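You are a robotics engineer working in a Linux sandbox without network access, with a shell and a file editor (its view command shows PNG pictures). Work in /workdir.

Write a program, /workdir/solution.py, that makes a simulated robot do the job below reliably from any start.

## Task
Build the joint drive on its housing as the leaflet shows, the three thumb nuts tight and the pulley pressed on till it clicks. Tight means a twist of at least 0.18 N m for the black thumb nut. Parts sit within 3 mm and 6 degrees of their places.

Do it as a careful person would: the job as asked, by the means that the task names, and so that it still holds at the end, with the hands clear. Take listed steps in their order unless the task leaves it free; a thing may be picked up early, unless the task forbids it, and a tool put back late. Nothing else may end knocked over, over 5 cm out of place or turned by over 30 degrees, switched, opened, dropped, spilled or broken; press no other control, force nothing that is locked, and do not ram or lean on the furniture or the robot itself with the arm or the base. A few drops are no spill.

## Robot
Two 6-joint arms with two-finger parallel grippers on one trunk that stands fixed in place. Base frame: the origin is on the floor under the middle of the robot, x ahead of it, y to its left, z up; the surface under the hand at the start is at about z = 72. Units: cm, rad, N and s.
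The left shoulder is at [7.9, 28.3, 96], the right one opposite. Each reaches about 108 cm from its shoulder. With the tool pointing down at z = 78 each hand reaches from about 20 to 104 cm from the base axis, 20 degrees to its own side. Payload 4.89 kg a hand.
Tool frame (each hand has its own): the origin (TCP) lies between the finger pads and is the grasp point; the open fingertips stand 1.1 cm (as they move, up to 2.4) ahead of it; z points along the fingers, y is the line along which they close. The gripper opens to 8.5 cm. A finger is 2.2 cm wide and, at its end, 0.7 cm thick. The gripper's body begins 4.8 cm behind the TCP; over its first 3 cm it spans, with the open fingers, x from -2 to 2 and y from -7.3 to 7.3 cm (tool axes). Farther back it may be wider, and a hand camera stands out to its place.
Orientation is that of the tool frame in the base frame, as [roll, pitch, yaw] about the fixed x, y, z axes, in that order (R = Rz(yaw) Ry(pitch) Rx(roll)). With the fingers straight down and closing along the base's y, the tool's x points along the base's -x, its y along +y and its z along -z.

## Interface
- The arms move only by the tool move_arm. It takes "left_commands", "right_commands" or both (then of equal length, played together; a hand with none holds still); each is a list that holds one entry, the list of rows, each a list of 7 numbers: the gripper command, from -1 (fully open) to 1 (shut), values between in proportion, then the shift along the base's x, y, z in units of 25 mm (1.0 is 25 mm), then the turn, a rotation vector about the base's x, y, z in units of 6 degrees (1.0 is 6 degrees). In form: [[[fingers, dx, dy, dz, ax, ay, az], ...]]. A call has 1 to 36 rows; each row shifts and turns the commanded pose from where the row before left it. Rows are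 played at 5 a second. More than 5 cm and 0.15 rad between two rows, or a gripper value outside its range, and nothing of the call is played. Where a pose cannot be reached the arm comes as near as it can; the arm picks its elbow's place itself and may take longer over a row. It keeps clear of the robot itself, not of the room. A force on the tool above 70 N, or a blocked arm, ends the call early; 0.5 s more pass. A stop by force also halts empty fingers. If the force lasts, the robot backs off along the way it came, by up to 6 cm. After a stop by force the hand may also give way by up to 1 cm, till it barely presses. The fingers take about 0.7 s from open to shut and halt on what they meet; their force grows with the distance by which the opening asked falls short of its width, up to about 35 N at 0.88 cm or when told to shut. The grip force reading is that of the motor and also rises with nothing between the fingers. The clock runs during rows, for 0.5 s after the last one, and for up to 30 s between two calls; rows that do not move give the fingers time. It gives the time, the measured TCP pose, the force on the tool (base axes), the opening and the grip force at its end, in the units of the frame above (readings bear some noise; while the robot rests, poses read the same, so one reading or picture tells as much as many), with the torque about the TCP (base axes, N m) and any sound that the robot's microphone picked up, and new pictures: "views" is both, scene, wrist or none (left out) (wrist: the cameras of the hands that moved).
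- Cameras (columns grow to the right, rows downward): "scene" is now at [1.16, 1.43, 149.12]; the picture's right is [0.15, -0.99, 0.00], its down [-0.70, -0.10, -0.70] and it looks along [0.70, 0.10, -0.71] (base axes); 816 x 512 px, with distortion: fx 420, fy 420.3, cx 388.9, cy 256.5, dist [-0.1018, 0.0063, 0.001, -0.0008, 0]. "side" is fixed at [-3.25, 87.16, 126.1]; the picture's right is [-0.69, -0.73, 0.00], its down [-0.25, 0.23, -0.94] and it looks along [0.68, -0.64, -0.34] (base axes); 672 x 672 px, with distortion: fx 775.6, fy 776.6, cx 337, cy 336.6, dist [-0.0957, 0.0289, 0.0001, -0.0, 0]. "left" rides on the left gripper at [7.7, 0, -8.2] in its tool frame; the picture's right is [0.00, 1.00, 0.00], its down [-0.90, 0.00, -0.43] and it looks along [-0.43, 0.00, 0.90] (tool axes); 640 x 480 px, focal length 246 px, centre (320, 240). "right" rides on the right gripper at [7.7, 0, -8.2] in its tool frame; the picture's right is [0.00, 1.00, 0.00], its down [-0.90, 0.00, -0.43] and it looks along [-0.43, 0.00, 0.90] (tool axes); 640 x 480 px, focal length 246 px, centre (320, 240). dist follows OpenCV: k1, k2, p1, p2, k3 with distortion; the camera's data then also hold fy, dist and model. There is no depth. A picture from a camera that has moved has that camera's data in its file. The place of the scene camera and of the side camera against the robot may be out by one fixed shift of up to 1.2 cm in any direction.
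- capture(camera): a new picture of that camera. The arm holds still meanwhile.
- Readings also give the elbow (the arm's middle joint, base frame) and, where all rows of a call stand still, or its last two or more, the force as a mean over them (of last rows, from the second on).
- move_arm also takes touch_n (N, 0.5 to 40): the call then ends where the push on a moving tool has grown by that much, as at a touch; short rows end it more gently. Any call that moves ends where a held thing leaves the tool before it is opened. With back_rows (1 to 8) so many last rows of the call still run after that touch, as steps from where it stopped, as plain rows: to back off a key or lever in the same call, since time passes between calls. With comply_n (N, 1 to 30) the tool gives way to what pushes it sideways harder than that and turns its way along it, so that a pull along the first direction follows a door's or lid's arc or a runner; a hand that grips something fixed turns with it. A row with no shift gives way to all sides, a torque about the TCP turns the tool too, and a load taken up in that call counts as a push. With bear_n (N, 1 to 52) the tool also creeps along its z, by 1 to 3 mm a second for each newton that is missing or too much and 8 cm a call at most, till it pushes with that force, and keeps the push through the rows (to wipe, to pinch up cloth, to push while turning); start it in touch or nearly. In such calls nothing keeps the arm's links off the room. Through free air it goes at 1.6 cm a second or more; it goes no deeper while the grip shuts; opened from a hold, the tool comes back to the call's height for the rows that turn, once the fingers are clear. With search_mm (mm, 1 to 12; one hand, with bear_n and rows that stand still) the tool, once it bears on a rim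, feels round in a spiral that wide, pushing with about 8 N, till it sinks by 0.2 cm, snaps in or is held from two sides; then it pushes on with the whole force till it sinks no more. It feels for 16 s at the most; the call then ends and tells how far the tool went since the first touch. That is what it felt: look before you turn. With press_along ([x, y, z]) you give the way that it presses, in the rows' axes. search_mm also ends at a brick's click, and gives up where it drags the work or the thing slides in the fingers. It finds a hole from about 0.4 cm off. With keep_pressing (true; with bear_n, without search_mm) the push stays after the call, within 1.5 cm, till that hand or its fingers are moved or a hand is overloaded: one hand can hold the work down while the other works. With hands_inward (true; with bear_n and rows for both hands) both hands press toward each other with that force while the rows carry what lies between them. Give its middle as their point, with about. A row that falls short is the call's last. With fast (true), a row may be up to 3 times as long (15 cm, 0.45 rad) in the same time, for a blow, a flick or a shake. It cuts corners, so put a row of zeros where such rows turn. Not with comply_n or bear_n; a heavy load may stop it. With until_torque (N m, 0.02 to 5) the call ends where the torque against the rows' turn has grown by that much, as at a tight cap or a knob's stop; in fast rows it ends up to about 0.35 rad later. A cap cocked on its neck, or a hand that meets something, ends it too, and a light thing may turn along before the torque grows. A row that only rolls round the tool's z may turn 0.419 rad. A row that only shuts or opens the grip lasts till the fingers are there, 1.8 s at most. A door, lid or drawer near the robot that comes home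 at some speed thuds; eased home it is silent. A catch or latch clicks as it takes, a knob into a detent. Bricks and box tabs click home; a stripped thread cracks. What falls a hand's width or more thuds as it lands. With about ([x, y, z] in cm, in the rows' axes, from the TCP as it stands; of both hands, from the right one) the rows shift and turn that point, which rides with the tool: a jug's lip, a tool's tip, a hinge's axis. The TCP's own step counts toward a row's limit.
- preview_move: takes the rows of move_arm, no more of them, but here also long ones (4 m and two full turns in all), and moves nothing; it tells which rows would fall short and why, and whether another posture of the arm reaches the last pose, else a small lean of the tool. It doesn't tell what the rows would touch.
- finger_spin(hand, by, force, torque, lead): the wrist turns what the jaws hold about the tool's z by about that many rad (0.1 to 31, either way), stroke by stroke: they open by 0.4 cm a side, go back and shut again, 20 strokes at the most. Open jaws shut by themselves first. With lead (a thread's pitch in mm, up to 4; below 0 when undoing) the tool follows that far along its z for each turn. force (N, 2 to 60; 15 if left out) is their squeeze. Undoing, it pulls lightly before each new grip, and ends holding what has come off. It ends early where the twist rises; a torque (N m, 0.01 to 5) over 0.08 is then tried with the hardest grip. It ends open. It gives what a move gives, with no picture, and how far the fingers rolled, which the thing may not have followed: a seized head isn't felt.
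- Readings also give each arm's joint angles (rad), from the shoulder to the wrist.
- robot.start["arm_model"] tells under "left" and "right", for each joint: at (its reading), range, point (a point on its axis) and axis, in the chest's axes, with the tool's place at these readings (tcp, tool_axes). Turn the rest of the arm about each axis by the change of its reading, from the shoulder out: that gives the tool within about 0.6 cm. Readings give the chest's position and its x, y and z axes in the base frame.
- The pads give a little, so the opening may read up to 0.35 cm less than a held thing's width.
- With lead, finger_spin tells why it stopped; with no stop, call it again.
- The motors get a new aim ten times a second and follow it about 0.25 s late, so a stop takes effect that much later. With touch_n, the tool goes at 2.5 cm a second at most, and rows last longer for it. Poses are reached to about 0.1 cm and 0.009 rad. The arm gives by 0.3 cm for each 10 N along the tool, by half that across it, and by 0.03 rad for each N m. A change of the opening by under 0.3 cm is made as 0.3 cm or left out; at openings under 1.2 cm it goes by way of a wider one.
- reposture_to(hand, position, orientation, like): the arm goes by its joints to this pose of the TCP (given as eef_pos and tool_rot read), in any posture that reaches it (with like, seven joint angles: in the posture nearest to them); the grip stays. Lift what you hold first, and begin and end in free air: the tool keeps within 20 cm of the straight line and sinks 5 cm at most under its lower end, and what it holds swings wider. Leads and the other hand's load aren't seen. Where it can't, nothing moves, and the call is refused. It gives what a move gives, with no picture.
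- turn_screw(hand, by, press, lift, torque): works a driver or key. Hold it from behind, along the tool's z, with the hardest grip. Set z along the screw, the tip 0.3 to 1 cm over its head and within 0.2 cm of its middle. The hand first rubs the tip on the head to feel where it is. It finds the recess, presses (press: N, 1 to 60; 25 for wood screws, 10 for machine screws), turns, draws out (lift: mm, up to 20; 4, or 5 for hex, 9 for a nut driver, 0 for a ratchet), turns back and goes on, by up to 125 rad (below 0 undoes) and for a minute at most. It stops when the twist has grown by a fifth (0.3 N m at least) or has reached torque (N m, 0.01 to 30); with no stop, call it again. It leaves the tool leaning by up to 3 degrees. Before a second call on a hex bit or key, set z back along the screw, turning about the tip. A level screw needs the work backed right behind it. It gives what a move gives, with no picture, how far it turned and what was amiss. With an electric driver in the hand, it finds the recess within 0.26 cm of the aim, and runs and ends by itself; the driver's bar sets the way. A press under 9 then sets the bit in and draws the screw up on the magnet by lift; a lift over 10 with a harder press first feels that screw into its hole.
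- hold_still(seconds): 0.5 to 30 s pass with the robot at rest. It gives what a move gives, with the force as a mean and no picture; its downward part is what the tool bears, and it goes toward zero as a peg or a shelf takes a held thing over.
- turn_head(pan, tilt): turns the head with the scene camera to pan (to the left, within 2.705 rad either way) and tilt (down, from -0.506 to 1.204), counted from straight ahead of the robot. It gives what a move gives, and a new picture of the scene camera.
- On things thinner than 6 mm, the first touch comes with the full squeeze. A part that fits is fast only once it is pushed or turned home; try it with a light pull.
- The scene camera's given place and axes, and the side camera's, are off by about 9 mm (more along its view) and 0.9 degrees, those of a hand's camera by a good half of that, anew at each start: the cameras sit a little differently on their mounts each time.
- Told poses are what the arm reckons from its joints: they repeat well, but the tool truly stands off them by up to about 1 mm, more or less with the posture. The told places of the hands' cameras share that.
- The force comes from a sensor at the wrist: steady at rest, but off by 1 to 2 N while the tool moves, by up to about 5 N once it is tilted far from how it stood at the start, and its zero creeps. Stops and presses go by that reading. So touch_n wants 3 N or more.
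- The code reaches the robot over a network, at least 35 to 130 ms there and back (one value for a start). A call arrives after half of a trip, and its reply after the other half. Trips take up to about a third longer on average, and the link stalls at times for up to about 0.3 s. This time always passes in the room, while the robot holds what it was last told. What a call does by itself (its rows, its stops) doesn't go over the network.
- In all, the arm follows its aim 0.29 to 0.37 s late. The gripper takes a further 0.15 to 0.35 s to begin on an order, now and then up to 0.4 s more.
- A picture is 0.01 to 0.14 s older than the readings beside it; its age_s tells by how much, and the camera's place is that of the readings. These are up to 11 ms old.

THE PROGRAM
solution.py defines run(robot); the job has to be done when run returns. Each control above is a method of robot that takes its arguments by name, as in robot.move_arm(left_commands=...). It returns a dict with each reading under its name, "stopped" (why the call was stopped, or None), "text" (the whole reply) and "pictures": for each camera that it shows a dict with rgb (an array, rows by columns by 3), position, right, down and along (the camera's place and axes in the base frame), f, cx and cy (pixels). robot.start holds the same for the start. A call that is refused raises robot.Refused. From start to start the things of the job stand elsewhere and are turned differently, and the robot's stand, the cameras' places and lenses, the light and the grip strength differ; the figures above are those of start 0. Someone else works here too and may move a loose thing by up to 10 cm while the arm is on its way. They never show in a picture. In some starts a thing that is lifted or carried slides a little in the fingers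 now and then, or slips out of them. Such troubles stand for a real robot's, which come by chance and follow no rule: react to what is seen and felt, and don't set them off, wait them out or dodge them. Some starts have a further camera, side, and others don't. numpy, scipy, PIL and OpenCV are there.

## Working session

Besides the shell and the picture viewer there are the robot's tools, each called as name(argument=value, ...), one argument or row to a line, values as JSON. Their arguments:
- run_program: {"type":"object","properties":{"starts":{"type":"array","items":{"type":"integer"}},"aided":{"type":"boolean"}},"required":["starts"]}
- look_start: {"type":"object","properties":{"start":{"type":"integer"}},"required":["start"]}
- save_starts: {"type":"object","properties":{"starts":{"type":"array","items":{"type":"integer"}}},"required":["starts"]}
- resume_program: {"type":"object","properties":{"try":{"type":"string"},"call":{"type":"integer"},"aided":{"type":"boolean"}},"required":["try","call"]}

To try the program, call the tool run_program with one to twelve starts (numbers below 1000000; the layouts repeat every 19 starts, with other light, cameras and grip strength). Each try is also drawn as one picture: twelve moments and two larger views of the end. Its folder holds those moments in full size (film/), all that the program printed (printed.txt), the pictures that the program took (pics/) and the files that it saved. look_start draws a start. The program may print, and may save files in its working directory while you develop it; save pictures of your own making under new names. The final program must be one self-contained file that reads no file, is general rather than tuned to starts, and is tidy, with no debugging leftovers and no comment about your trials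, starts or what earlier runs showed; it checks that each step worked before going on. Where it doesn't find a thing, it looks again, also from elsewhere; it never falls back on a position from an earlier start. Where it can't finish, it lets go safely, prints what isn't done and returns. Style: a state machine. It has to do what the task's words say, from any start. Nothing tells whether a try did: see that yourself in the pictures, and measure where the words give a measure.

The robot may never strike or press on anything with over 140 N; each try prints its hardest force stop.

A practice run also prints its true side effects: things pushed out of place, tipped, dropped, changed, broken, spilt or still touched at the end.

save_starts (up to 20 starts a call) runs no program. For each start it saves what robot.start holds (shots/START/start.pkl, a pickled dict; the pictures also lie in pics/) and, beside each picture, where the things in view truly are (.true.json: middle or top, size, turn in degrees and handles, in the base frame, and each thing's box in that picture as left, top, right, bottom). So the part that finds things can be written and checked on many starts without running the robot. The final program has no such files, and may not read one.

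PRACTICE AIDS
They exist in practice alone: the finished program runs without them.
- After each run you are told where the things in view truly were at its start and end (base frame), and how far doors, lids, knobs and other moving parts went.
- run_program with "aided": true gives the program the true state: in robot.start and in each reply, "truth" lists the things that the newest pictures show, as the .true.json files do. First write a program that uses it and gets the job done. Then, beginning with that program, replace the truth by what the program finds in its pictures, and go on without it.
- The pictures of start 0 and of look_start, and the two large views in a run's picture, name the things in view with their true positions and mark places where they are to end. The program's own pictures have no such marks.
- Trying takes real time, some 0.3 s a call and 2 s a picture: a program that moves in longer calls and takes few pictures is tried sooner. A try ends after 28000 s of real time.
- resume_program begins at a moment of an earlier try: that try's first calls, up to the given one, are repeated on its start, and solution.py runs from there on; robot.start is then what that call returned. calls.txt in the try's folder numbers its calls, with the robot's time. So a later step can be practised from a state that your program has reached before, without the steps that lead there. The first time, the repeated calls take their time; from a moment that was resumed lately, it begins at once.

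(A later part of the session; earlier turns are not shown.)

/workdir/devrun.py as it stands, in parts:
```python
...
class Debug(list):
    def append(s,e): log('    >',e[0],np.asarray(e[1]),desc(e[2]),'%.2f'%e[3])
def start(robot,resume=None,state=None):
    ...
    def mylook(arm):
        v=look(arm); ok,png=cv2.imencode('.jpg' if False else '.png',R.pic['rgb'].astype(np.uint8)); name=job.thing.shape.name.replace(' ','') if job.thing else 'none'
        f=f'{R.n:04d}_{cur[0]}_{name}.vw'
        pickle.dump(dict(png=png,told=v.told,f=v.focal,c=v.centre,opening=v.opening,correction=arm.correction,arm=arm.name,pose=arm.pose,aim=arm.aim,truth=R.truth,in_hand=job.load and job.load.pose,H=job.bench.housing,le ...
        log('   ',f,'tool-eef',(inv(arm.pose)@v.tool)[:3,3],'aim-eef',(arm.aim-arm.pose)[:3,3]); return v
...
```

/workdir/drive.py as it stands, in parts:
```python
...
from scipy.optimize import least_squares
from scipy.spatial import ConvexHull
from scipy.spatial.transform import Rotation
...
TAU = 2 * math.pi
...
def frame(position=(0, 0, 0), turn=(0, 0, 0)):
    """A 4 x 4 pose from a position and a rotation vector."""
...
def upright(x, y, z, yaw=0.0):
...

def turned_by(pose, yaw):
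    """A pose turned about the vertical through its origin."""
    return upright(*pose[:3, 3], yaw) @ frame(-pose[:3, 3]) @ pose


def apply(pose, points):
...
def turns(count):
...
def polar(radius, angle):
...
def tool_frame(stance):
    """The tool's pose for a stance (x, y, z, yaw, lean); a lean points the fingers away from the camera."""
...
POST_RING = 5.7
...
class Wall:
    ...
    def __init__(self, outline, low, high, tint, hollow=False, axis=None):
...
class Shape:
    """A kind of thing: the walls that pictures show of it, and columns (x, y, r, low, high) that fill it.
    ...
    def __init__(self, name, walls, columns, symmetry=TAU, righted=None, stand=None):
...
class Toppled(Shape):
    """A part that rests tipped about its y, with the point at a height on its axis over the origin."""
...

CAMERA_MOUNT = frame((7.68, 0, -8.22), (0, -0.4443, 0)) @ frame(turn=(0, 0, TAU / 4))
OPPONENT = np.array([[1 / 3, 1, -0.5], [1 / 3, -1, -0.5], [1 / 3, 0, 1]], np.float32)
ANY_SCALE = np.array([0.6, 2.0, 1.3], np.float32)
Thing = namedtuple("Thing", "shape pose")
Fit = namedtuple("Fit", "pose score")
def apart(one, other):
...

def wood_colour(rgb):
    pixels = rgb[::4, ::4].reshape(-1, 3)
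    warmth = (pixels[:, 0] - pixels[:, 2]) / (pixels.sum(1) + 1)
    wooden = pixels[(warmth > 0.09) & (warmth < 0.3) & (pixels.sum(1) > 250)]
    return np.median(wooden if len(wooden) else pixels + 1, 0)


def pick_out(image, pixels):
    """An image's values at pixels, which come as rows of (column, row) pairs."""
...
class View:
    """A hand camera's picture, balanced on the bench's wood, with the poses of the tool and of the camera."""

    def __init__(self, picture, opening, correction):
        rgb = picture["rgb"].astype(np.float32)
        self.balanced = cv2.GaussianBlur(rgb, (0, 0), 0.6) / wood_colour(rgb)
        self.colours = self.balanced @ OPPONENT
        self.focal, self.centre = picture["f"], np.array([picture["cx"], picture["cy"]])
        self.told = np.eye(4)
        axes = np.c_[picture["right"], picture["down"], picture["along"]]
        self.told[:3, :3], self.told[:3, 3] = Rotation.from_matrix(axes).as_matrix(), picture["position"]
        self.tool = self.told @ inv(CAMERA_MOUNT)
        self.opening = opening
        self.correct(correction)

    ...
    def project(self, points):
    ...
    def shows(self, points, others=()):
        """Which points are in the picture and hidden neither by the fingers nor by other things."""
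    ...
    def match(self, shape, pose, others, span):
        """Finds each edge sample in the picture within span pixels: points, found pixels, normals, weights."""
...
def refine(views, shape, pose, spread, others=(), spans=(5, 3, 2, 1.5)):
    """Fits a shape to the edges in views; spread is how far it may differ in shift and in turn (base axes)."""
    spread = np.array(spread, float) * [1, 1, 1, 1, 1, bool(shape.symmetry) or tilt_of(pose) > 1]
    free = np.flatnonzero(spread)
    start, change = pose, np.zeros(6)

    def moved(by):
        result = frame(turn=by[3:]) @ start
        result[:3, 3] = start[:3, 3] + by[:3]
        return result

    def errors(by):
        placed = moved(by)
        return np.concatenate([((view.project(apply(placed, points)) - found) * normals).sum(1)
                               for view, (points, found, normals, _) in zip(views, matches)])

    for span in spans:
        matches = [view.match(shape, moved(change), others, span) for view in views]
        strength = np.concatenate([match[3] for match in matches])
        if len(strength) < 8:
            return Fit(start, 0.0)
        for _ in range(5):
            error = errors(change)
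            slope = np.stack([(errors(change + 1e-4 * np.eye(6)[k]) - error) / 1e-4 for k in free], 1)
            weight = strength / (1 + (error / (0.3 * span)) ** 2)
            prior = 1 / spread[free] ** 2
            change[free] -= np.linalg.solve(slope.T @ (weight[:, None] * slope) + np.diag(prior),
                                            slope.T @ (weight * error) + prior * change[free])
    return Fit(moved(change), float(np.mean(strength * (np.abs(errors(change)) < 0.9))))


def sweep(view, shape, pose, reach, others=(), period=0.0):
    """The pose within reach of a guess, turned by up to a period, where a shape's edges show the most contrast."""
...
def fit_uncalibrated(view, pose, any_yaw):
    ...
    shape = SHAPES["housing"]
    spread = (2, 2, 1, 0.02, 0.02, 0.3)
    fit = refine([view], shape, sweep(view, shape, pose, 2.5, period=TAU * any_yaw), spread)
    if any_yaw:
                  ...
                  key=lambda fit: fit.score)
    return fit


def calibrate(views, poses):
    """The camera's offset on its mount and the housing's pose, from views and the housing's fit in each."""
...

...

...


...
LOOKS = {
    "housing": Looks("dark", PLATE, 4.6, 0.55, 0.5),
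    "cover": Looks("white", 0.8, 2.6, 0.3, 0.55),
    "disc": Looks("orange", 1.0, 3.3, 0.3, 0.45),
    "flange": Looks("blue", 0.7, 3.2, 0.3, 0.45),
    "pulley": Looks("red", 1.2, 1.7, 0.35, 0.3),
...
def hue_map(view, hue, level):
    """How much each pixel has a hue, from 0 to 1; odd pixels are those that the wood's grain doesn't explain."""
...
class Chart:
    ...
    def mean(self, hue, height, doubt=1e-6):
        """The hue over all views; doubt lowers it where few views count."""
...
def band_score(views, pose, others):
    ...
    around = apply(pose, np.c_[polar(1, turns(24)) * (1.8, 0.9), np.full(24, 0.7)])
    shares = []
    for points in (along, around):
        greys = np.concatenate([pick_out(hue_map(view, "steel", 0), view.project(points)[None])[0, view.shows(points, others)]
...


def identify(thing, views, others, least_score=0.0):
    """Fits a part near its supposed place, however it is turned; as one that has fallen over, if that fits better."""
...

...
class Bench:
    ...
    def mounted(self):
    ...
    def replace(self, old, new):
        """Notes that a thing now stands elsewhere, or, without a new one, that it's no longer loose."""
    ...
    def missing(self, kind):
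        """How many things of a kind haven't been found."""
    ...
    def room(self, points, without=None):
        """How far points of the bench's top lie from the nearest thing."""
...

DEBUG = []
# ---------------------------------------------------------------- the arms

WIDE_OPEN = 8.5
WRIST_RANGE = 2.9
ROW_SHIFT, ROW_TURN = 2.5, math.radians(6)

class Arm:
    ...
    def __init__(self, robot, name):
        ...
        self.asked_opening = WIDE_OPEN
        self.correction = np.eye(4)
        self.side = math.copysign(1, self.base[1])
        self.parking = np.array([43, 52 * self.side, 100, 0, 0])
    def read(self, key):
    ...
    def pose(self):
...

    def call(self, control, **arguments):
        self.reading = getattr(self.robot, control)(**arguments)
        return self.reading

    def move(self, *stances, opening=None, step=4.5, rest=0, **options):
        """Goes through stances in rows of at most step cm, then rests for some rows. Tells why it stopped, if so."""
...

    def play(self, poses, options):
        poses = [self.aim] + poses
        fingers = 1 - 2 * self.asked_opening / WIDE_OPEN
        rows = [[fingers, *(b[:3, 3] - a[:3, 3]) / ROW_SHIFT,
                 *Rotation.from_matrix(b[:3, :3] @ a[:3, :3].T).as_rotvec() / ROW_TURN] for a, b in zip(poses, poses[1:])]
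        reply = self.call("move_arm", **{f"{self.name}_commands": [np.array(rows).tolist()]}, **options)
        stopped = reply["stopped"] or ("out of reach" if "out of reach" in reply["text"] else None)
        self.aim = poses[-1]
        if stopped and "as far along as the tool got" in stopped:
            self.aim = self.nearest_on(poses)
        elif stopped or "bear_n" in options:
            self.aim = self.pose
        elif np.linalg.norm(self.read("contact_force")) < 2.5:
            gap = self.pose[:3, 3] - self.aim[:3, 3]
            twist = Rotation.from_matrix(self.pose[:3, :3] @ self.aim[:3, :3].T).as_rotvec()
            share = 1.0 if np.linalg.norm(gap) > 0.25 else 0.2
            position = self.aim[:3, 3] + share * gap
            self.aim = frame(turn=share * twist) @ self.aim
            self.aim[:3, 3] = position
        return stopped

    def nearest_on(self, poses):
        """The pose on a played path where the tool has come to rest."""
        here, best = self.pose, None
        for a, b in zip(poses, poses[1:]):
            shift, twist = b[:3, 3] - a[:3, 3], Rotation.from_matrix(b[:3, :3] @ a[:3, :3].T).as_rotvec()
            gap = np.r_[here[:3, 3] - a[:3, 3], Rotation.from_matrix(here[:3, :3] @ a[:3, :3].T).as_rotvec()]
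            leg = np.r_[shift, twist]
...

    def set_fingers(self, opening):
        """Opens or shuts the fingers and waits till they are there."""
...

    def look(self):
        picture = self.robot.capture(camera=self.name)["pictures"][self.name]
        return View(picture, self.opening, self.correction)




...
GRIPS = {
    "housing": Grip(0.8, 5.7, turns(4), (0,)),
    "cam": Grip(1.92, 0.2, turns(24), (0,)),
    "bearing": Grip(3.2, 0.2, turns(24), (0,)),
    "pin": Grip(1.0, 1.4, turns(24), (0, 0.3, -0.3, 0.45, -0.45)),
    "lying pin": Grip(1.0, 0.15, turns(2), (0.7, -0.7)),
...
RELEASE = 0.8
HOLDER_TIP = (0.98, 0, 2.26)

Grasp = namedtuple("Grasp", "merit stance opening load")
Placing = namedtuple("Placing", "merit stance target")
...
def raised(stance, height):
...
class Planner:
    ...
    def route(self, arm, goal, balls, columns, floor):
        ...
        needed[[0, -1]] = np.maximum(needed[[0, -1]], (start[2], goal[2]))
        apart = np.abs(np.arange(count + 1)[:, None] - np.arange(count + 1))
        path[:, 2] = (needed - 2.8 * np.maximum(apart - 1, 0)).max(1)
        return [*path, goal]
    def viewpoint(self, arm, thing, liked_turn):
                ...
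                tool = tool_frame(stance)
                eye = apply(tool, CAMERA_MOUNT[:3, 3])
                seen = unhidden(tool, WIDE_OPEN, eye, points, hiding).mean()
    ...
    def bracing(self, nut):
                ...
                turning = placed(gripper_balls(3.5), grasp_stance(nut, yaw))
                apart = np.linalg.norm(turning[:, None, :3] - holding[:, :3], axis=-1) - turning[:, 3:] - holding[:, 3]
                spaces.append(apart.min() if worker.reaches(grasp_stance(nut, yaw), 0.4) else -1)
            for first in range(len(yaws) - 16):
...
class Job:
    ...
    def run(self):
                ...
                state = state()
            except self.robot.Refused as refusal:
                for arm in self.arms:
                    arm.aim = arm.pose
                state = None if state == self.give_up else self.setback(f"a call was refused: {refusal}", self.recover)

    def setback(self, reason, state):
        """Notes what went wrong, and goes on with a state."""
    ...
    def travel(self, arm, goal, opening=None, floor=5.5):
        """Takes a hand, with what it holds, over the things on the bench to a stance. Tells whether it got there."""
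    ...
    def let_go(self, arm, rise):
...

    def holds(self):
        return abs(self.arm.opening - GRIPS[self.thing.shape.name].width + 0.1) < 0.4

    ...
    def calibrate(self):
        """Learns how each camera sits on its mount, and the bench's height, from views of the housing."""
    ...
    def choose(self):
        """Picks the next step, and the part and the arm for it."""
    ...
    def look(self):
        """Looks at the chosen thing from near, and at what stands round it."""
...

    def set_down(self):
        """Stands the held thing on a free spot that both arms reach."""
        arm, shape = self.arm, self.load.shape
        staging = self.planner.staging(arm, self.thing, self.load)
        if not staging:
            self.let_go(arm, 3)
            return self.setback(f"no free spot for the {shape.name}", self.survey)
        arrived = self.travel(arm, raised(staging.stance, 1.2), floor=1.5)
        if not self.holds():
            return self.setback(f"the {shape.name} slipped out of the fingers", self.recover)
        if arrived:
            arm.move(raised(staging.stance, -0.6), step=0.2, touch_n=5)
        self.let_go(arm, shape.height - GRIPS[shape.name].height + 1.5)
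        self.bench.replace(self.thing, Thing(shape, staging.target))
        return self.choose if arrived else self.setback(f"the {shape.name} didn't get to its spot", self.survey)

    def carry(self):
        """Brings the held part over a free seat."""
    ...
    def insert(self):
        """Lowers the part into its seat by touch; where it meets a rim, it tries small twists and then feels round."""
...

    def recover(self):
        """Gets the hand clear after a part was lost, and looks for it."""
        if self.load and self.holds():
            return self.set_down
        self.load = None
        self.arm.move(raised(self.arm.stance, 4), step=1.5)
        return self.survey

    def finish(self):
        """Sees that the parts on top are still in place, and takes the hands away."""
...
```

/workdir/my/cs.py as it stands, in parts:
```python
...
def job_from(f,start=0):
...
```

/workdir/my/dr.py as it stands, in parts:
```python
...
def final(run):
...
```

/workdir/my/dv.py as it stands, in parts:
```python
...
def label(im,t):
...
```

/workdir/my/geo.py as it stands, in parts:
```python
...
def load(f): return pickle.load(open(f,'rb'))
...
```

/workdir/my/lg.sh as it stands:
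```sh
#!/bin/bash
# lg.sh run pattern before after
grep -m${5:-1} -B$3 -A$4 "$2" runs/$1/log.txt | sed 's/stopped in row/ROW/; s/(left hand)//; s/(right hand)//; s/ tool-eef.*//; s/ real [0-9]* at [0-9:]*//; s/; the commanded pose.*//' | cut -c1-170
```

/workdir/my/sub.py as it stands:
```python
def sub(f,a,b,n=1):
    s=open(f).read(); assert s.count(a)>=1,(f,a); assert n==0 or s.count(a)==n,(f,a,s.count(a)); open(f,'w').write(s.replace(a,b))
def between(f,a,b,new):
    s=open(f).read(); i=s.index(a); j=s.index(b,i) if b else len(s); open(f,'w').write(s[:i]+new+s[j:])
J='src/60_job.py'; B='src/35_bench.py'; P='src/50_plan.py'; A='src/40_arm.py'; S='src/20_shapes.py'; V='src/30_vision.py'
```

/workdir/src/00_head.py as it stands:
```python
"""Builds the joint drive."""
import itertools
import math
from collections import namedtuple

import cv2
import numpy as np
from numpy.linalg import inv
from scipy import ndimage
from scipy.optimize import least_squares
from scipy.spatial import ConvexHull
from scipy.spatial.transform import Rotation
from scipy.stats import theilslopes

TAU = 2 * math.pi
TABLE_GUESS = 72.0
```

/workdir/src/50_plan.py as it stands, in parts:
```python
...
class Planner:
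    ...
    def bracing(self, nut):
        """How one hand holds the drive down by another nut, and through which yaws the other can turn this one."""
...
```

```bash
cd /workdir; cat > /tmp/e.py <<'EOF'
import sys; sys.path.insert(0,'my')
from sub import *
G='src/10_geometry.py'
sub(P,'''                apart = np.linalg.norm(turning[:, None, :3] - holding[:, :3], axis=-1) - turning[:, 3:] - holding[:, 3]
                spaces.append(apart.min() if''','''                gap = np.linalg.norm(turning[:, None, :3] - holding[:, :3], axis=-1) - turning[:, 3:] - holding[:, 3]
                spaces.append(gap.min() if''')
sub(P,'''        apart = np.abs(np.arange(count + 1)[:, None] - np.arange(count + 1))
        path[:, 2] = (needed - 2.8 * np.maximum(apart - 1, 0)).max(1)''','''        steps_between = np.abs(np.arange(count + 1)[:, None] - np.arange(count + 1))
        path[:, 2] = (needed - 2.8 * np.maximum(steps_between - 1, 0)).max(1)''')
sub(V,'''        placed = moved(by)
        return np.concatenate([((view.project(apply(placed, points)) - found) * normals).sum(1)''','''        trial = moved(by)
        return np.concatenate([((view.project(apply(trial, points)) - found) * normals).sum(1)''')
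# the camera's mount
sub(G,'''def turned_by(pose, yaw):''','''def mean_pose(poses):
    poses = np.array(poses)
    return frame(poses[:, :3, 3].mean(0), Rotation.from_matrix(poses[:, :3, :3]).mean().as_rotvec())


def turned_by(pose, yaw):''')
sub(V,'''CAMERA_MOUNT = frame((7.68, 0, -8.22), (0, -0.4443, 0)) @ frame(turn=(0, 0, TAU / 4))
''','')
sub(V,'''    def __init__(self, picture, opening, correction):''','''    def __init__(self, picture, mount, opening, correction):''')
sub(V,'''        self.told = np.eye(4)
        axes = np.c_[picture["right"], picture["down"], picture["along"]]
        self.told[:3, :3], self.told[:3, 3] = Rotation.from_matrix(axes).as_matrix(), picture["position"]
        self.tool = self.told @ inv(CAMERA_MOUNT)
''','''        self.told = camera_pose(picture)
        self.tool = self.told @ inv(mount)
''')
sub(V,'''def wood_colour(rgb):''','''def camera_pose(picture):
    axes = np.c_[picture["right"], picture["down"], picture["along"]]
    return frame(picture["position"], Rotation.from_matrix(axes).as_rotvec())


def wood_colour(rgb):''')
sub(A,'''        self.correction = np.eye(4)
''','''        self.mounts = []
        self.correction = np.eye(4)
''')
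sub(A,'''    def look(self):
        picture = self.robot.capture(camera=self.name)["pictures"][self.name]
        return View(picture, self.opening, self.correction)
''','''    def look(self):
        """Takes a picture. The camera's told place on the tool is averaged over all pictures, against the noise."""
        picture = self.robot.capture(camera=self.name)["pictures"][self.name]
        self.mounts.append(inv(self.pose) @ camera_pose(picture))
        return View(picture, mean_pose(self.mounts), self.opening, self.correction)
''')
sub(P,'''HOLDER_TIP = (0.98, 0, 2.26)
''','''HOLDER_TIP = (0.98, 0, 2.26)
CAMERA_PLACE = (7.7, 0, -8.2)
''')
sub(P,'apply(tool, CAMERA_MOUNT[:3, 3])','apply(tool, CAMERA_PLACE)')
between(V,'''    fit = refine([view], shape, sweep(view, shape, pose, 2.5, period''','''def calibrate(''','''    fits = [refine([view], shape, sweep(view, shape, pose, 2.5), spread)]
    if any_yaw:
        rough = refine([view], shape, sweep(view, shape, pose, 2.5, period=TAU), spread).pose
        fits += [refine([view], shape, turned_by(rough, yaw), spread, spans=(3, 1.5)) for yaw in turns(21)]
    return max(fits, key=lambda fit: fit.score)


''')
# errors, odd grips
sub(J,'''            except self.robot.Refused as refusal:
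                for arm in self.arms:
                    arm.aim = arm.pose
                state = None if state == self.give_up else self.setback(f"a call was refused: {refusal}", self.recover)
''','''            except (self.robot.Refused, ValueError, IndexError, QhullError) as error:
                for arm in self.arms:
                    arm.aim = arm.pose
                state = None if state == self.give_up else self.setback(f"{state.__name__}: {error}", self.recover)
''')
sub('src/00_head.py','import ConvexHull','import ConvexHull, QhullError')
sub(J,'''    def holds(self):
''','''    def loaded(self):
        """Whether what was picked up is still between the fingers."""
        return self.load is not None and self.arm.opening > 0.25

    def holds(self):
        """Whether the fingers stand as wide as the chosen thing's grip."""
''')
between(J,'''    def set_down(self):''','''    def carry(self):''','''    def set_down(self):
        """Stands the held thing on a free spot that both arms reach, or else puts it back."""
        arm, name = self.arm, self.thing.shape.name
        staging = self.planner.staging(arm, self.thing, self.load)
        stance = staging.stance if staging else self.plan.grasp.stance
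        thing = Thing(self.load.shape, staging.target) if staging else self.thing
        arrived = self.travel(arm, raised(stance, 1.2), floor=1.5)
        if not self.loaded():
            return self.setback(f"the {name} slipped out of the fingers", self.recover)
        if arrived:
            arm.move(raised(stance, -0.6), step=0.2, touch_n=5)
        self.let_go(arm, thing.shape.height - GRIPS[thing.shape.name].height + 1.5)
        self.bench.replace(self.thing, thing)
        return self.choose if arrived and staging else self.setback(f"the {name} didn't get to a free spot", self.survey)

''')
between(J,'''    def recover(self):''','''    def finish(self):''','''    def recover(self):
        """Empties the hand and gets it clear, to look at everything anew."""
        if self.loaded():
            return self.set_down
        if self.arm:
            self.let_go(self.arm, 4)
        return self.survey

''')
sub(J,'''        if self.load and self.holds():
            self.set_down()''','''        if self.loaded():
            self.set_down()''')
EOF
python3 /tmp/e.py; ./build.sh; python3 my/lint.py drive.py | grep -E "undefined|long|unused (glob|meth|attr)|shadow" | grep -vE " (shape|kind|hole)$"; cat my/dv.py; my/lg.sh 025_start75 "slipped out" 6 60 | grep -v "^    0\|  #" | head -50
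```

```text
unused globals {'run'}
long 310 122
long 326 122
long 664 126
long 692 124
long 698 127
long 746 127
long 823 121
long 957 122
long 1409 124
long 1413 122
long 1433 122
long 1558 121
import sys; sys.path.insert(0,'/workdir'); sys.path.insert(0,'/workdir/my')
from drive import *
from geo import load, sheet, gam
import time, glob, pickle, os
np.set_printoptions(precision=3,suppress=True,linewidth=200)
NAMES={'pin holder':'rack','drive housing':'housing','brass cam':'cam','ball bearing':'bearing','orange lobed disc':'disc','steel pin':'pin','blue output flange':'flange','white cover':'cover','black thumb nut':'nut','red pulley':'pulley','leaflet':'leaflet'}
def overlay(view,items,size=500,half=None,g=.75,centre=None):
    """items: list of (shape,pose,others)"""
    E=[view.match(s,p,o,1.5)+(view.edges(s,p,o)[1],) for s,p,o in items]
    px=np.concatenate([e[4] for e in E]) if len(E) else np.zeros((0,2))
    if len(px)==0: px=np.array([[220,140],[420,340.]])
    c=(px.min(0)+px.max(0))/2 if centre is None else np.array(centre,float); half=half or max(np.ptp(px,axis=0).max()/2*1.15+6,18); k=size/2/half
    M=np.array([[k,0,size/2-k*c[0]],[0,k,size/2-k*c[1]]])
    im=gam(np.clip(cv2.warpAffine(view.rgb,M,(size,size),flags=cv2.INTER_CUBIC),0,255),g).copy()
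    for pts,f,n,w,p in E:
        for a,b,ww in zip(p,f,w):
            ok=ww>.4 and np.linalg.norm(a-b)<.9
            cv2.circle(im,tuple(np.round((M@[*a,1])*16).astype(int)),20,(0,255,0) if ok else (255,0,255),-1,cv2.LINE_AA,4)
    return im
def label(im,t):
    im=im.copy(); cv2.putText(im,t,(3,14),0,.45,(0,0,0),3); cv2.putText(im,t,(3,14),0,.45,(255,255,0),1); return im
def desc(P): return '%.3f %.3f %.3f yaw %.1f tilt %.1f'%(*P[:3,3],math.degrees(yaw_of(P)),math.degrees(tilt_of(P)))
def loadview(f,correction=None):
    d=load(f); T=d['told']; rgb=cv2.imdecode(d['png'],1)
    v=View(dict(rgb=rgb,f=d['f'],cx=d['c'][0],cy=d['c'][1],position=T[:3,3],right=T[:3,0],down=T[:3,1],along=T[:3,2]),d['opening'],d['correction'] if correction is None else correction); v.meta=d; v.rgb=rgb.astype(np.float32); v.file=f
    return v
    > held pin [ 0.01 -0.    3.8 ] 0.03 -0.01 3.80 y-150.1 1.00
== carry (after call 100) pin
PRINT setback: the pin slipped out of the fingers
== recover (after call 101) pin
== survey (after call 102) pin
== recognise (after call 119) pin
    > housing 0 79.17 5.01 72.08 y-89.9 0.90
    > cover [88.4 26.4] 88.74 26.55 72.02 y44.3 0.80
    > disc [81.  -9.4] 81.27 -9.38 72.02 y40.1 0.91
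    > flange [ 85.8 -21.2] 85.86 -21.25 72.02 y46.0 0.74
    > pulley [ 73.2 -19.4] 73.16 -19.38 72.02 y0.0 0.85
    > nut [ 60.2 -11.6] 60.09 -11.55 72.02 y28.7 0.98
    > nut [ 76.4 -25.4] 76.29 -25.42 72.02 y11.1 0.98
    > nut [ 94.8 -25.2] 94.78 -25.24 72.02 y41.8 0.97
    > pin [77.6 21.6] 77.61 21.51 72.02 y0.0 0.90
    > pin [70.8 35.4] 70.72 35.35 72.02 y0.0 0.90
    > pin [69.2 11. ] 69.27 10.90 72.02 y0.0 0.90
    > pin [63.2 17.2] 63.23 17.09 72.02 y0.0 0.91
    > pin [63.   2.6] 63.01 2.50 72.02 y0.0 0.87
    > pin [79.6 13.6] 79.66 13.60 72.02 y0.0 0.89
== choose (after call 119) pin
== look (after call 119) pin
    > top pin [70.72 35.35] 70.69 35.39 72.02 y0.0 1.00
== pick (after call 121) pin
    > held pin [-0.08 -0.    3.77] -0.09 -0.01 3.77 y179.9 0.95
== carry (after call 125) pin
== align (after call 126) pin
    > held pin [-0.09 -0.01  3.77] -0.09 -0.01 3.78 y179.9 1.00
    > housing 0 79.18 4.93 71.98 y-89.9 0.95
== insert (after call 127) pin
    > insert pin [0.] -3.60 1.74 4.70 y77.1 0.05
== release (after call 129) pin
```

```bash
cd /workdir; sed -i 's/told=v.told,/told=v.told,tool=v.tool,/' devrun.py; python3 - <<'EOF'
s=open('my/dv.py').read()
s=s.replace("along=T[:3,2]),d['opening']","along=T[:3,2]),inv(d['tool'])@T if 'tool' in d else CAMERA_MOUNT,d['opening']").replace("NAMES=","CAMERA_MOUNT = frame((7.68, 0, -8.22), (0, -0.4443, 0)) @ frame(turn=(0, 0, TAU / 4))\nNAMES=",1)
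open('my/dv.py','w').write(s)
EOF
awk 'length>120 && !/DEBUG/ {print FILENAME":"FNR": "$0}' src/*.py
```

```text
src/20_shapes.py:184:     columns += [(*polar(out, angle), 0.87, foot, face) for angle in POST_ANGLES for out in np.linspace(2.7, POST_RING, 5)]
src/20_shapes.py:200:     return lying, Toppled("leaning nut", part, 1.07, 1.45, nut), Toppled("upturned nut", part, TAU / 2, 0, lying, TAU / 8)
src/35_bench.py:131:         greys = np.concatenate([pick_out(hue_map(view, "steel", 0), view.project(points)[None])[0, view.shows(points, others)]
src/35_bench.py:159:     labels, _ = ndimage.label(cv2.morphologyEx(ndimage.binary_fill_holes(mask).astype(np.uint8), cv2.MORPH_OPEN, rectangle))
src/35_bench.py:165:     return Thing(Shape("fixture", [], np.column_stack(np.broadcast_arrays(*cells.T, radius, 0.0, tops))), upright(0, 0, level))
src/35_bench.py:213:         return (np.linalg.norm(np.asarray(points)[..., None, :] - columns[:, :2], axis=-1) - columns[:, 2]).min(-1, initial=99)
src/35_bench.py:290:                 if self.missing(kind) and self.room(thing.pose[:2, 3], self.rack) > 0.9 * LOOKS[thing.shape.name].radius:
src/40_arm.py:88:                  *Rotation.from_matrix(b[:3, :3] @ a[:3, :3].T).as_rotvec() / ROW_TURN] for a, b in zip(poses, poses[1:])]
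src/60_job.py:136:         arm.play([tool_frame(np.r_[spot, yaw + angle, 0]) for angle in np.linspace(0, back, 1 + math.ceil(back / 0.4))], {})
src/60_job.py:140:         """Turns a snug nut on by small steps till it is tight or pries the fingers open. Gives the twist that it bore."""
src/60_job.py:160:                 self.travel(arm, np.array([x + dx, arm.side * (y + dy), self.bench.level + 26 + dz, 0, 0]), WIDE_OPEN, 13)
src/60_job.py:285:         return self.choose if arrived and staging else self.setback(f"the {name} didn't get to a free spot", self.survey)
```

```bash
cd /workdir; cat > /tmp/e.py <<'EOF'
import sys; sys.path.insert(0,'my')
from sub import *
G='src/10_geometry.py'
sub(S,'''    columns += [(*polar(out, angle), 0.87, foot, face) for angle in POST_ANGLES for out in np.linspace(2.7, POST_RING, 5)]
''','''    columns += [(*polar(out, angle), 0.87, foot, face)
                for angle in POST_ANGLES for out in np.linspace(2.7, POST_RING, 5)]
''')
sub(S,'''    return lying, Toppled("leaning nut", part, 1.07, 1.45, nut), Toppled("upturned nut", part, TAU / 2, 0, lying, TAU / 8)
''','''    leaning = Toppled("leaning nut", part, 1.07, 1.45, nut)
    return lying, leaning, Toppled("upturned nut", part, TAU / 2, 0, lying, TAU / 8)
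''')
between(B,'''    shares = []
    for points in (along, around):''','''def identify(''','''    greys, shares = [hue_map(view, "steel", 0) for view in views], []
    for points in (along, around):
        seen = np.concatenate([pick_out(grey, view.project(points)[None])[0, view.shows(points, others)]
                               for view, grey in zip(views, greys)])
        shares.append(seen.sum() / (len(seen) + 1))
    return shares[0] - 2 * shares[1]


''')
sub(B,'''    labels, _ = ndimage.label(cv2.morphologyEx(ndimage.binary_fill_holes(mask).astype(np.uint8), cv2.MORPH_OPEN, rectangle))
''','''    filled = ndimage.binary_fill_holes(mask).astype(np.uint8)
    labels, _ = ndimage.label(cv2.morphologyEx(filled, cv2.MORPH_OPEN, rectangle))
''')
sub(B,'''    return Thing(Shape("fixture", [], np.column_stack(np.broadcast_arrays(*cells.T, radius, 0.0, tops))), upright(0, 0, level))
''','''    columns = np.column_stack(np.broadcast_arrays(*cells.T, radius, 0.0, tops))
    return Thing(Shape("fixture", [], columns), upright(0, 0, level))
''')
sub(B,'''        return (np.linalg.norm(np.asarray(points)[..., None, :] - columns[:, :2], axis=-1) - columns[:, 2]).min(-1, initial=99)
''','''        distances = np.linalg.norm(np.asarray(points)[..., None, :] - columns[:, :2], axis=-1)
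        return (distances - columns[:, 2]).min(-1, initial=99)
''')
sub(B,'''                if self.missing(kind) and self.room(thing.pose[:2, 3], self.rack) > 0.9 * LOOKS[thing.shape.name].radius:
''','''                free = self.room(thing.pose[:2, 3], self.rack) > 0.9 * LOOKS[thing.shape.name].radius
                if free and self.missing(kind):
''')
sub(G,'''def mean_pose(poses):''','''def turn_between(one, other):
    """The rotation vector, in base axes, that leads from one pose to another."""
    return Rotation.from_matrix(other[:3, :3] @ one[:3, :3].T).as_rotvec()


def step_between(one, other):
    """The shift and the turn that lead from one pose to another."""
    return np.r_[other[:3, 3] - one[:3, 3], turn_between(one, other)]


def stepped(pose, step):
    """A pose shifted, and turned about its own origin, in base axes."""
    result = frame(turn=step[3:]) @ pose
    result[:3, 3] = pose[:3, 3] + step[:3]
    return result


def mean_pose(poses):''')
between(G,'def turn_between','def step_between','')
sub(G,'''    """The shift and the turn that lead from one pose to another."""
    return np.r_[other[:3, 3] - one[:3, 3], turn_between(one, other)]
''','''    """The shift and the rotation vector, in base axes, that lead from one pose to another."""
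    return np.r_[other[:3, 3] - one[:3, 3], Rotation.from_matrix(other[:3, :3] @ one[:3, :3].T).as_rotvec()]
''')
between(A,'''    def play(self, poses, options):''','''    def set_fingers(''','''    def play(self, poses, options):
        """Plays one row to each pose, and notes where that leaves the commanded pose. Tells why it stopped, if so."""
        poses = [self.aim] + poses
        fingers = 1 - 2 * self.asked_opening / WIDE_OPEN
        rows = [[fingers, *(step_between(a, b) / ROW_UNITS).tolist()] for a, b in zip(poses, poses[1:])]
        self.reading = self.robot.move_arm(**{f"{self.name}_commands": [rows]}, **options)
        stopped = self.reading["stopped"] or ("out of reach" if "out of reach" in self.reading["text"] else None)
        self.aim = poses[-1]
        if stopped and "as far along as the tool got" in stopped:
            self.aim = self.nearest_on(poses)
        elif stopped or "bear_n" in options:
            self.aim = self.pose
        elif np.linalg.norm(self.read("contact_force")) < 2.5:
            gap = step_between(self.aim, self.pose)
            self.aim = stepped(self.aim, gap * (1.0 if np.linalg.norm(gap[:3]) > 0.25 else 0.2))
        return stopped

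    def nearest_on(self, poses):
        """The pose on a played path where the tool has come to rest."""
        here, options = self.pose, []
        for a, b in zip(poses, poses[1:]):
            leg, gap = step_between(a, b), step_between(a, here)
            share = np.clip(gap @ leg / max(leg @ leg, 1e-9), 0, 1)
            options.append((np.linalg.norm(gap - share * leg), stepped(a, share * leg)))
        return min(options, key=lambda option: option[0])[1]

''')
sub(A,'''    def call(self, control, **arguments):
        self.reading = getattr(self.robot, control)(**arguments)
        return self.reading

''','')
sub(A,'ROW_SHIFT, ROW_TURN = 2.5, math.radians(6)','ROW_UNITS = np.repeat([2.5, math.radians(6)], 3)')
sub(A,'fingers = 1 - 2 * self.asked_opening / WIDE_OPEN','fingers = float(1 - 2 * self.asked_opening / WIDE_OPEN)')
sub(V,'''    start, change = pose, np.zeros(6)

    def moved(by):
        result = frame(turn=by[3:]) @ start
        result[:3, 3] = start[:3, 3] + by[:3]
        return result

    def errors(by):
        trial = moved(by)
''','''    change = np.zeros(6)

    def errors(by):
        trial = stepped(pose, by)
''')
sub(V,'view.match(shape, moved(change), others, span)','view.match(shape, stepped(pose, change), others, span)')
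sub(V,'return Fit(start, 0.0)','return Fit(pose, 0.0)')
sub(V,'return Fit(moved(change),','return Fit(stepped(pose, change),')
sub(J,'''        arm.play([tool_frame(np.r_[spot, yaw + angle, 0]) for angle in np.linspace(0, back, 1 + math.ceil(back / 0.4))], {})
''','''        yaws = np.linspace(yaw, yaw + back, 1 + math.ceil(back / 0.4))
        arm.play([tool_frame(np.r_[spot, angle, 0]) for angle in yaws], {})
''')
sub(J,'''Turns a snug nut on by small steps till it is tight or pries the fingers open. Gives the twist that it bore.''','''Turns a snug nut on by small steps till it is tight or pries the fingers open. Gives the twist it bore.''')
sub(J,'''                self.travel(arm, np.array([x + dx, arm.side * (y + dy), self.bench.level + 26 + dz, 0, 0]), WIDE_OPEN, 13)
''','''                stance = np.array([x + dx, arm.side * (y + dy), self.bench.level + 26 + dz, 0, 0])
                self.travel(arm, stance, WIDE_OPEN, 13)
''')
sub(J,'''        return self.choose if arrived and staging else self.setback(f"the {name} didn't get to a free spot", self.survey)
''','''        if arrived and staging:
            return self.choose
        return self.setback(f"the {name} didn't get to a free spot", self.survey)
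''')
sub(B,'''

DEBUG = []
''','''

''')
EOF
python3 /tmp/e.py; cat > build.sh <<'EOF'
#!/bin/bash
cd /workdir; cat src/*.py | grep -v DEBUG > final.py; (cat src/*.py; echo; echo "DEBUG = []") > drive.py
EOF
./build.sh; python3 my/lint.py final.py | grep -E "undefined|long|unused (glob|meth|attr)|shadow" | grep -vE " (shape|kind|hole)$"; grep -n "\.call(" src/*.py; grep -n -B3 "^# ------" final.py | grep -v "^--" | head -40; python3 my/t8.py 025_start75 025_start70 | cut -c1-200
```

```text
unused globals {'run'}
16-TABLE_GUESS = 72.0
17-
18-
19:# ---------------------------------------------------------------- geometry
136-    return np.array(side + mirrored)
137-
138-
139:# ---------------------------------------------------------------- the parts
355-    return [shape for shape in SHAPES.values() if shape.kind == kind]
356-
357-
358:# ---------------------------------------------------------------- fitting shapes to pictures
540-    return frame(best[:3], best[3:6]), upright(*best[6:]), float(np.median(np.abs(errors(best))))
541-
542-
543:# ---------------------------------------------------------------- finding things on the bench
876-        return fit.score > 0.2
877-
878-
879:# ---------------------------------------------------------------- the arms
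994-
995-
996-
997:# ---------------------------------------------------------------- planning
1268-        return best_of(options)
1269-
1270-
1271:# ---------------------------------------------------------------- the job
t75 2 {} [] [('pulley', array([ 73.2, -19.4]))]
t75 104 {} [] [('pulley', array([ 73.2, -19.4]))]
t70 2 {'pin': 1} [('el pin', [65.7, 38.8], 0)] [('pulley', array([ 70., -15.]))]
t70 36 {} [] [('pulley', array([ 70., -15.]))]
```

```bash
cd /workdir; sed -i '1{/^$/d}' src/50_plan.py; ./build.sh; sed -n 992,998p final.py; python3 - <<'EOF'
import sys; sys.path.insert(0,'my')
from cs import *
for f in sorted(glob.glob('runs/025_*/state_*_tighten.pkl')):
    j=job_from(f); out=[]
    for k,t in enumerate(j.bench.mounted()):
        if t.shape.kind=='nut':
            b=j.planner.bracing(t); out.append(b and (b.worker.name[0],round(b.merit,1)))
    j.tightened=3; j.choose(); print(f[9:16],out,j.thing.shape.name,j.plan and (j.plan.arm.name,j.plan.direct))
# kinematic mock
j=job_from(f); arm=j.arms[0]; st=dict(j.robot.start)
P=[arm.aim.copy()]
def mv(left_commands,**k):
    for r in left_commands[0]:
        assert all(type(x) is float for x in r),r
        P[0]=stepped(P[0],np.array(r[1:])*ROW_UNITS)
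    st.update(left_eef_pos=P[0][:3,3],left_tool_rot=Rotation.from_matrix(P[0][:3,:3]).as_euler('xyz'),stopped="as far along as the tool got" if k else None,text='')
    return st
j.robot.move_arm=mv; j.robot.capture=lambda camera: j.robot.start
arm.move(np.array([70,10,85,1,.3]),rest=1); print(arm.stance); arm.move(np.array([70,10,82,1.2,.3]),step=.5,touch_n=3); print(arm.stance); arm.reading=j.robot.start; print(inv(arm.pose)@arm.look().tool)
EOF
```

```text
        return View(picture, mean_pose(self.mounts), self.opening, self.correction)



# ---------------------------------------------------------------- planning

# How a shape is held: across which width, with the fingertips how far above its foot, at which yaws against its own,
start57 [('l', np.float64(1.5)), ('r', np.float64(4.2)), ('l', np.float64(4.1))] pulley ('left', False)
start63 [('r', np.float64(3.5)), ('r', np.float64(4.2)), ('l', np.float64(4.2))] pulley ('right', True)
start65 [('l', np.float64(4.2)), ('r', np.float64(4.2)), ('r', np.float64(4.1))] pulley ('right', True)
start67 [('r', np.float64(4.2)), ('l', np.float64(4.0)), ('l', np.float64(4.3))] pulley ('right', True)
start69 [('l', np.float64(3.9)), ('r', np.float64(4.3)), ('l', np.float64(4.2))] pulley ('left', True)
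start70 [('r', np.float64(4.1)), ('r', np.float64(4.2)), ('l', np.float64(4.2))] pulley ('right', True)
start71 [('r', np.float64(4.2)), ('l', np.float64(3.9)), ('l', np.float64(4.2))] pulley ('right', True)
start72 [('r', np.float64(4.2)), ('l', np.float64(4.2)), ('l', np.float64(4.2))] pulley ('right', True)
start73 [('r', np.float64(4.2)), ('l', np.float64(4.2)), ('l', np.float64(3.9))] pulley ('right', True)
start74 [('l', np.float64(4.2)), ('r', np.float64(4.3)), ('r', np.float64(3.7))] pulley ('left', True)
start75 [('l', np.float64(3.8)), ('r', np.float64(4.2)), ('l', np.float64(4.2))] pulley ('right', True)
[70.  10.  85.   1.   0.3]
[70.  10.  82.   1.2  0.3]
[[ 1. -0. -0.  0.]
 [ 0.  1. -0. -0.]
 [ 0.  0.  1.  0.]
 [ 0.  0.  0.  1.]]
```

```bash
cd /workdir; python3 - <<'EOF'
import glob
fs=sorted(glob.glob('src/*.py'))
for i,f in enumerate(fs):
    s=open(f).read().strip('\n'); open(f,'w').write(('\n\n' if i else '')+s+'\n')
EOF
./build.sh; grep -c '' final.py; grep -B3 "^# ------" final.py | grep -c '^$'; cp drive.py my/drive_026.py; python3 -c "import drive, final"
```

```text
1761
14
```

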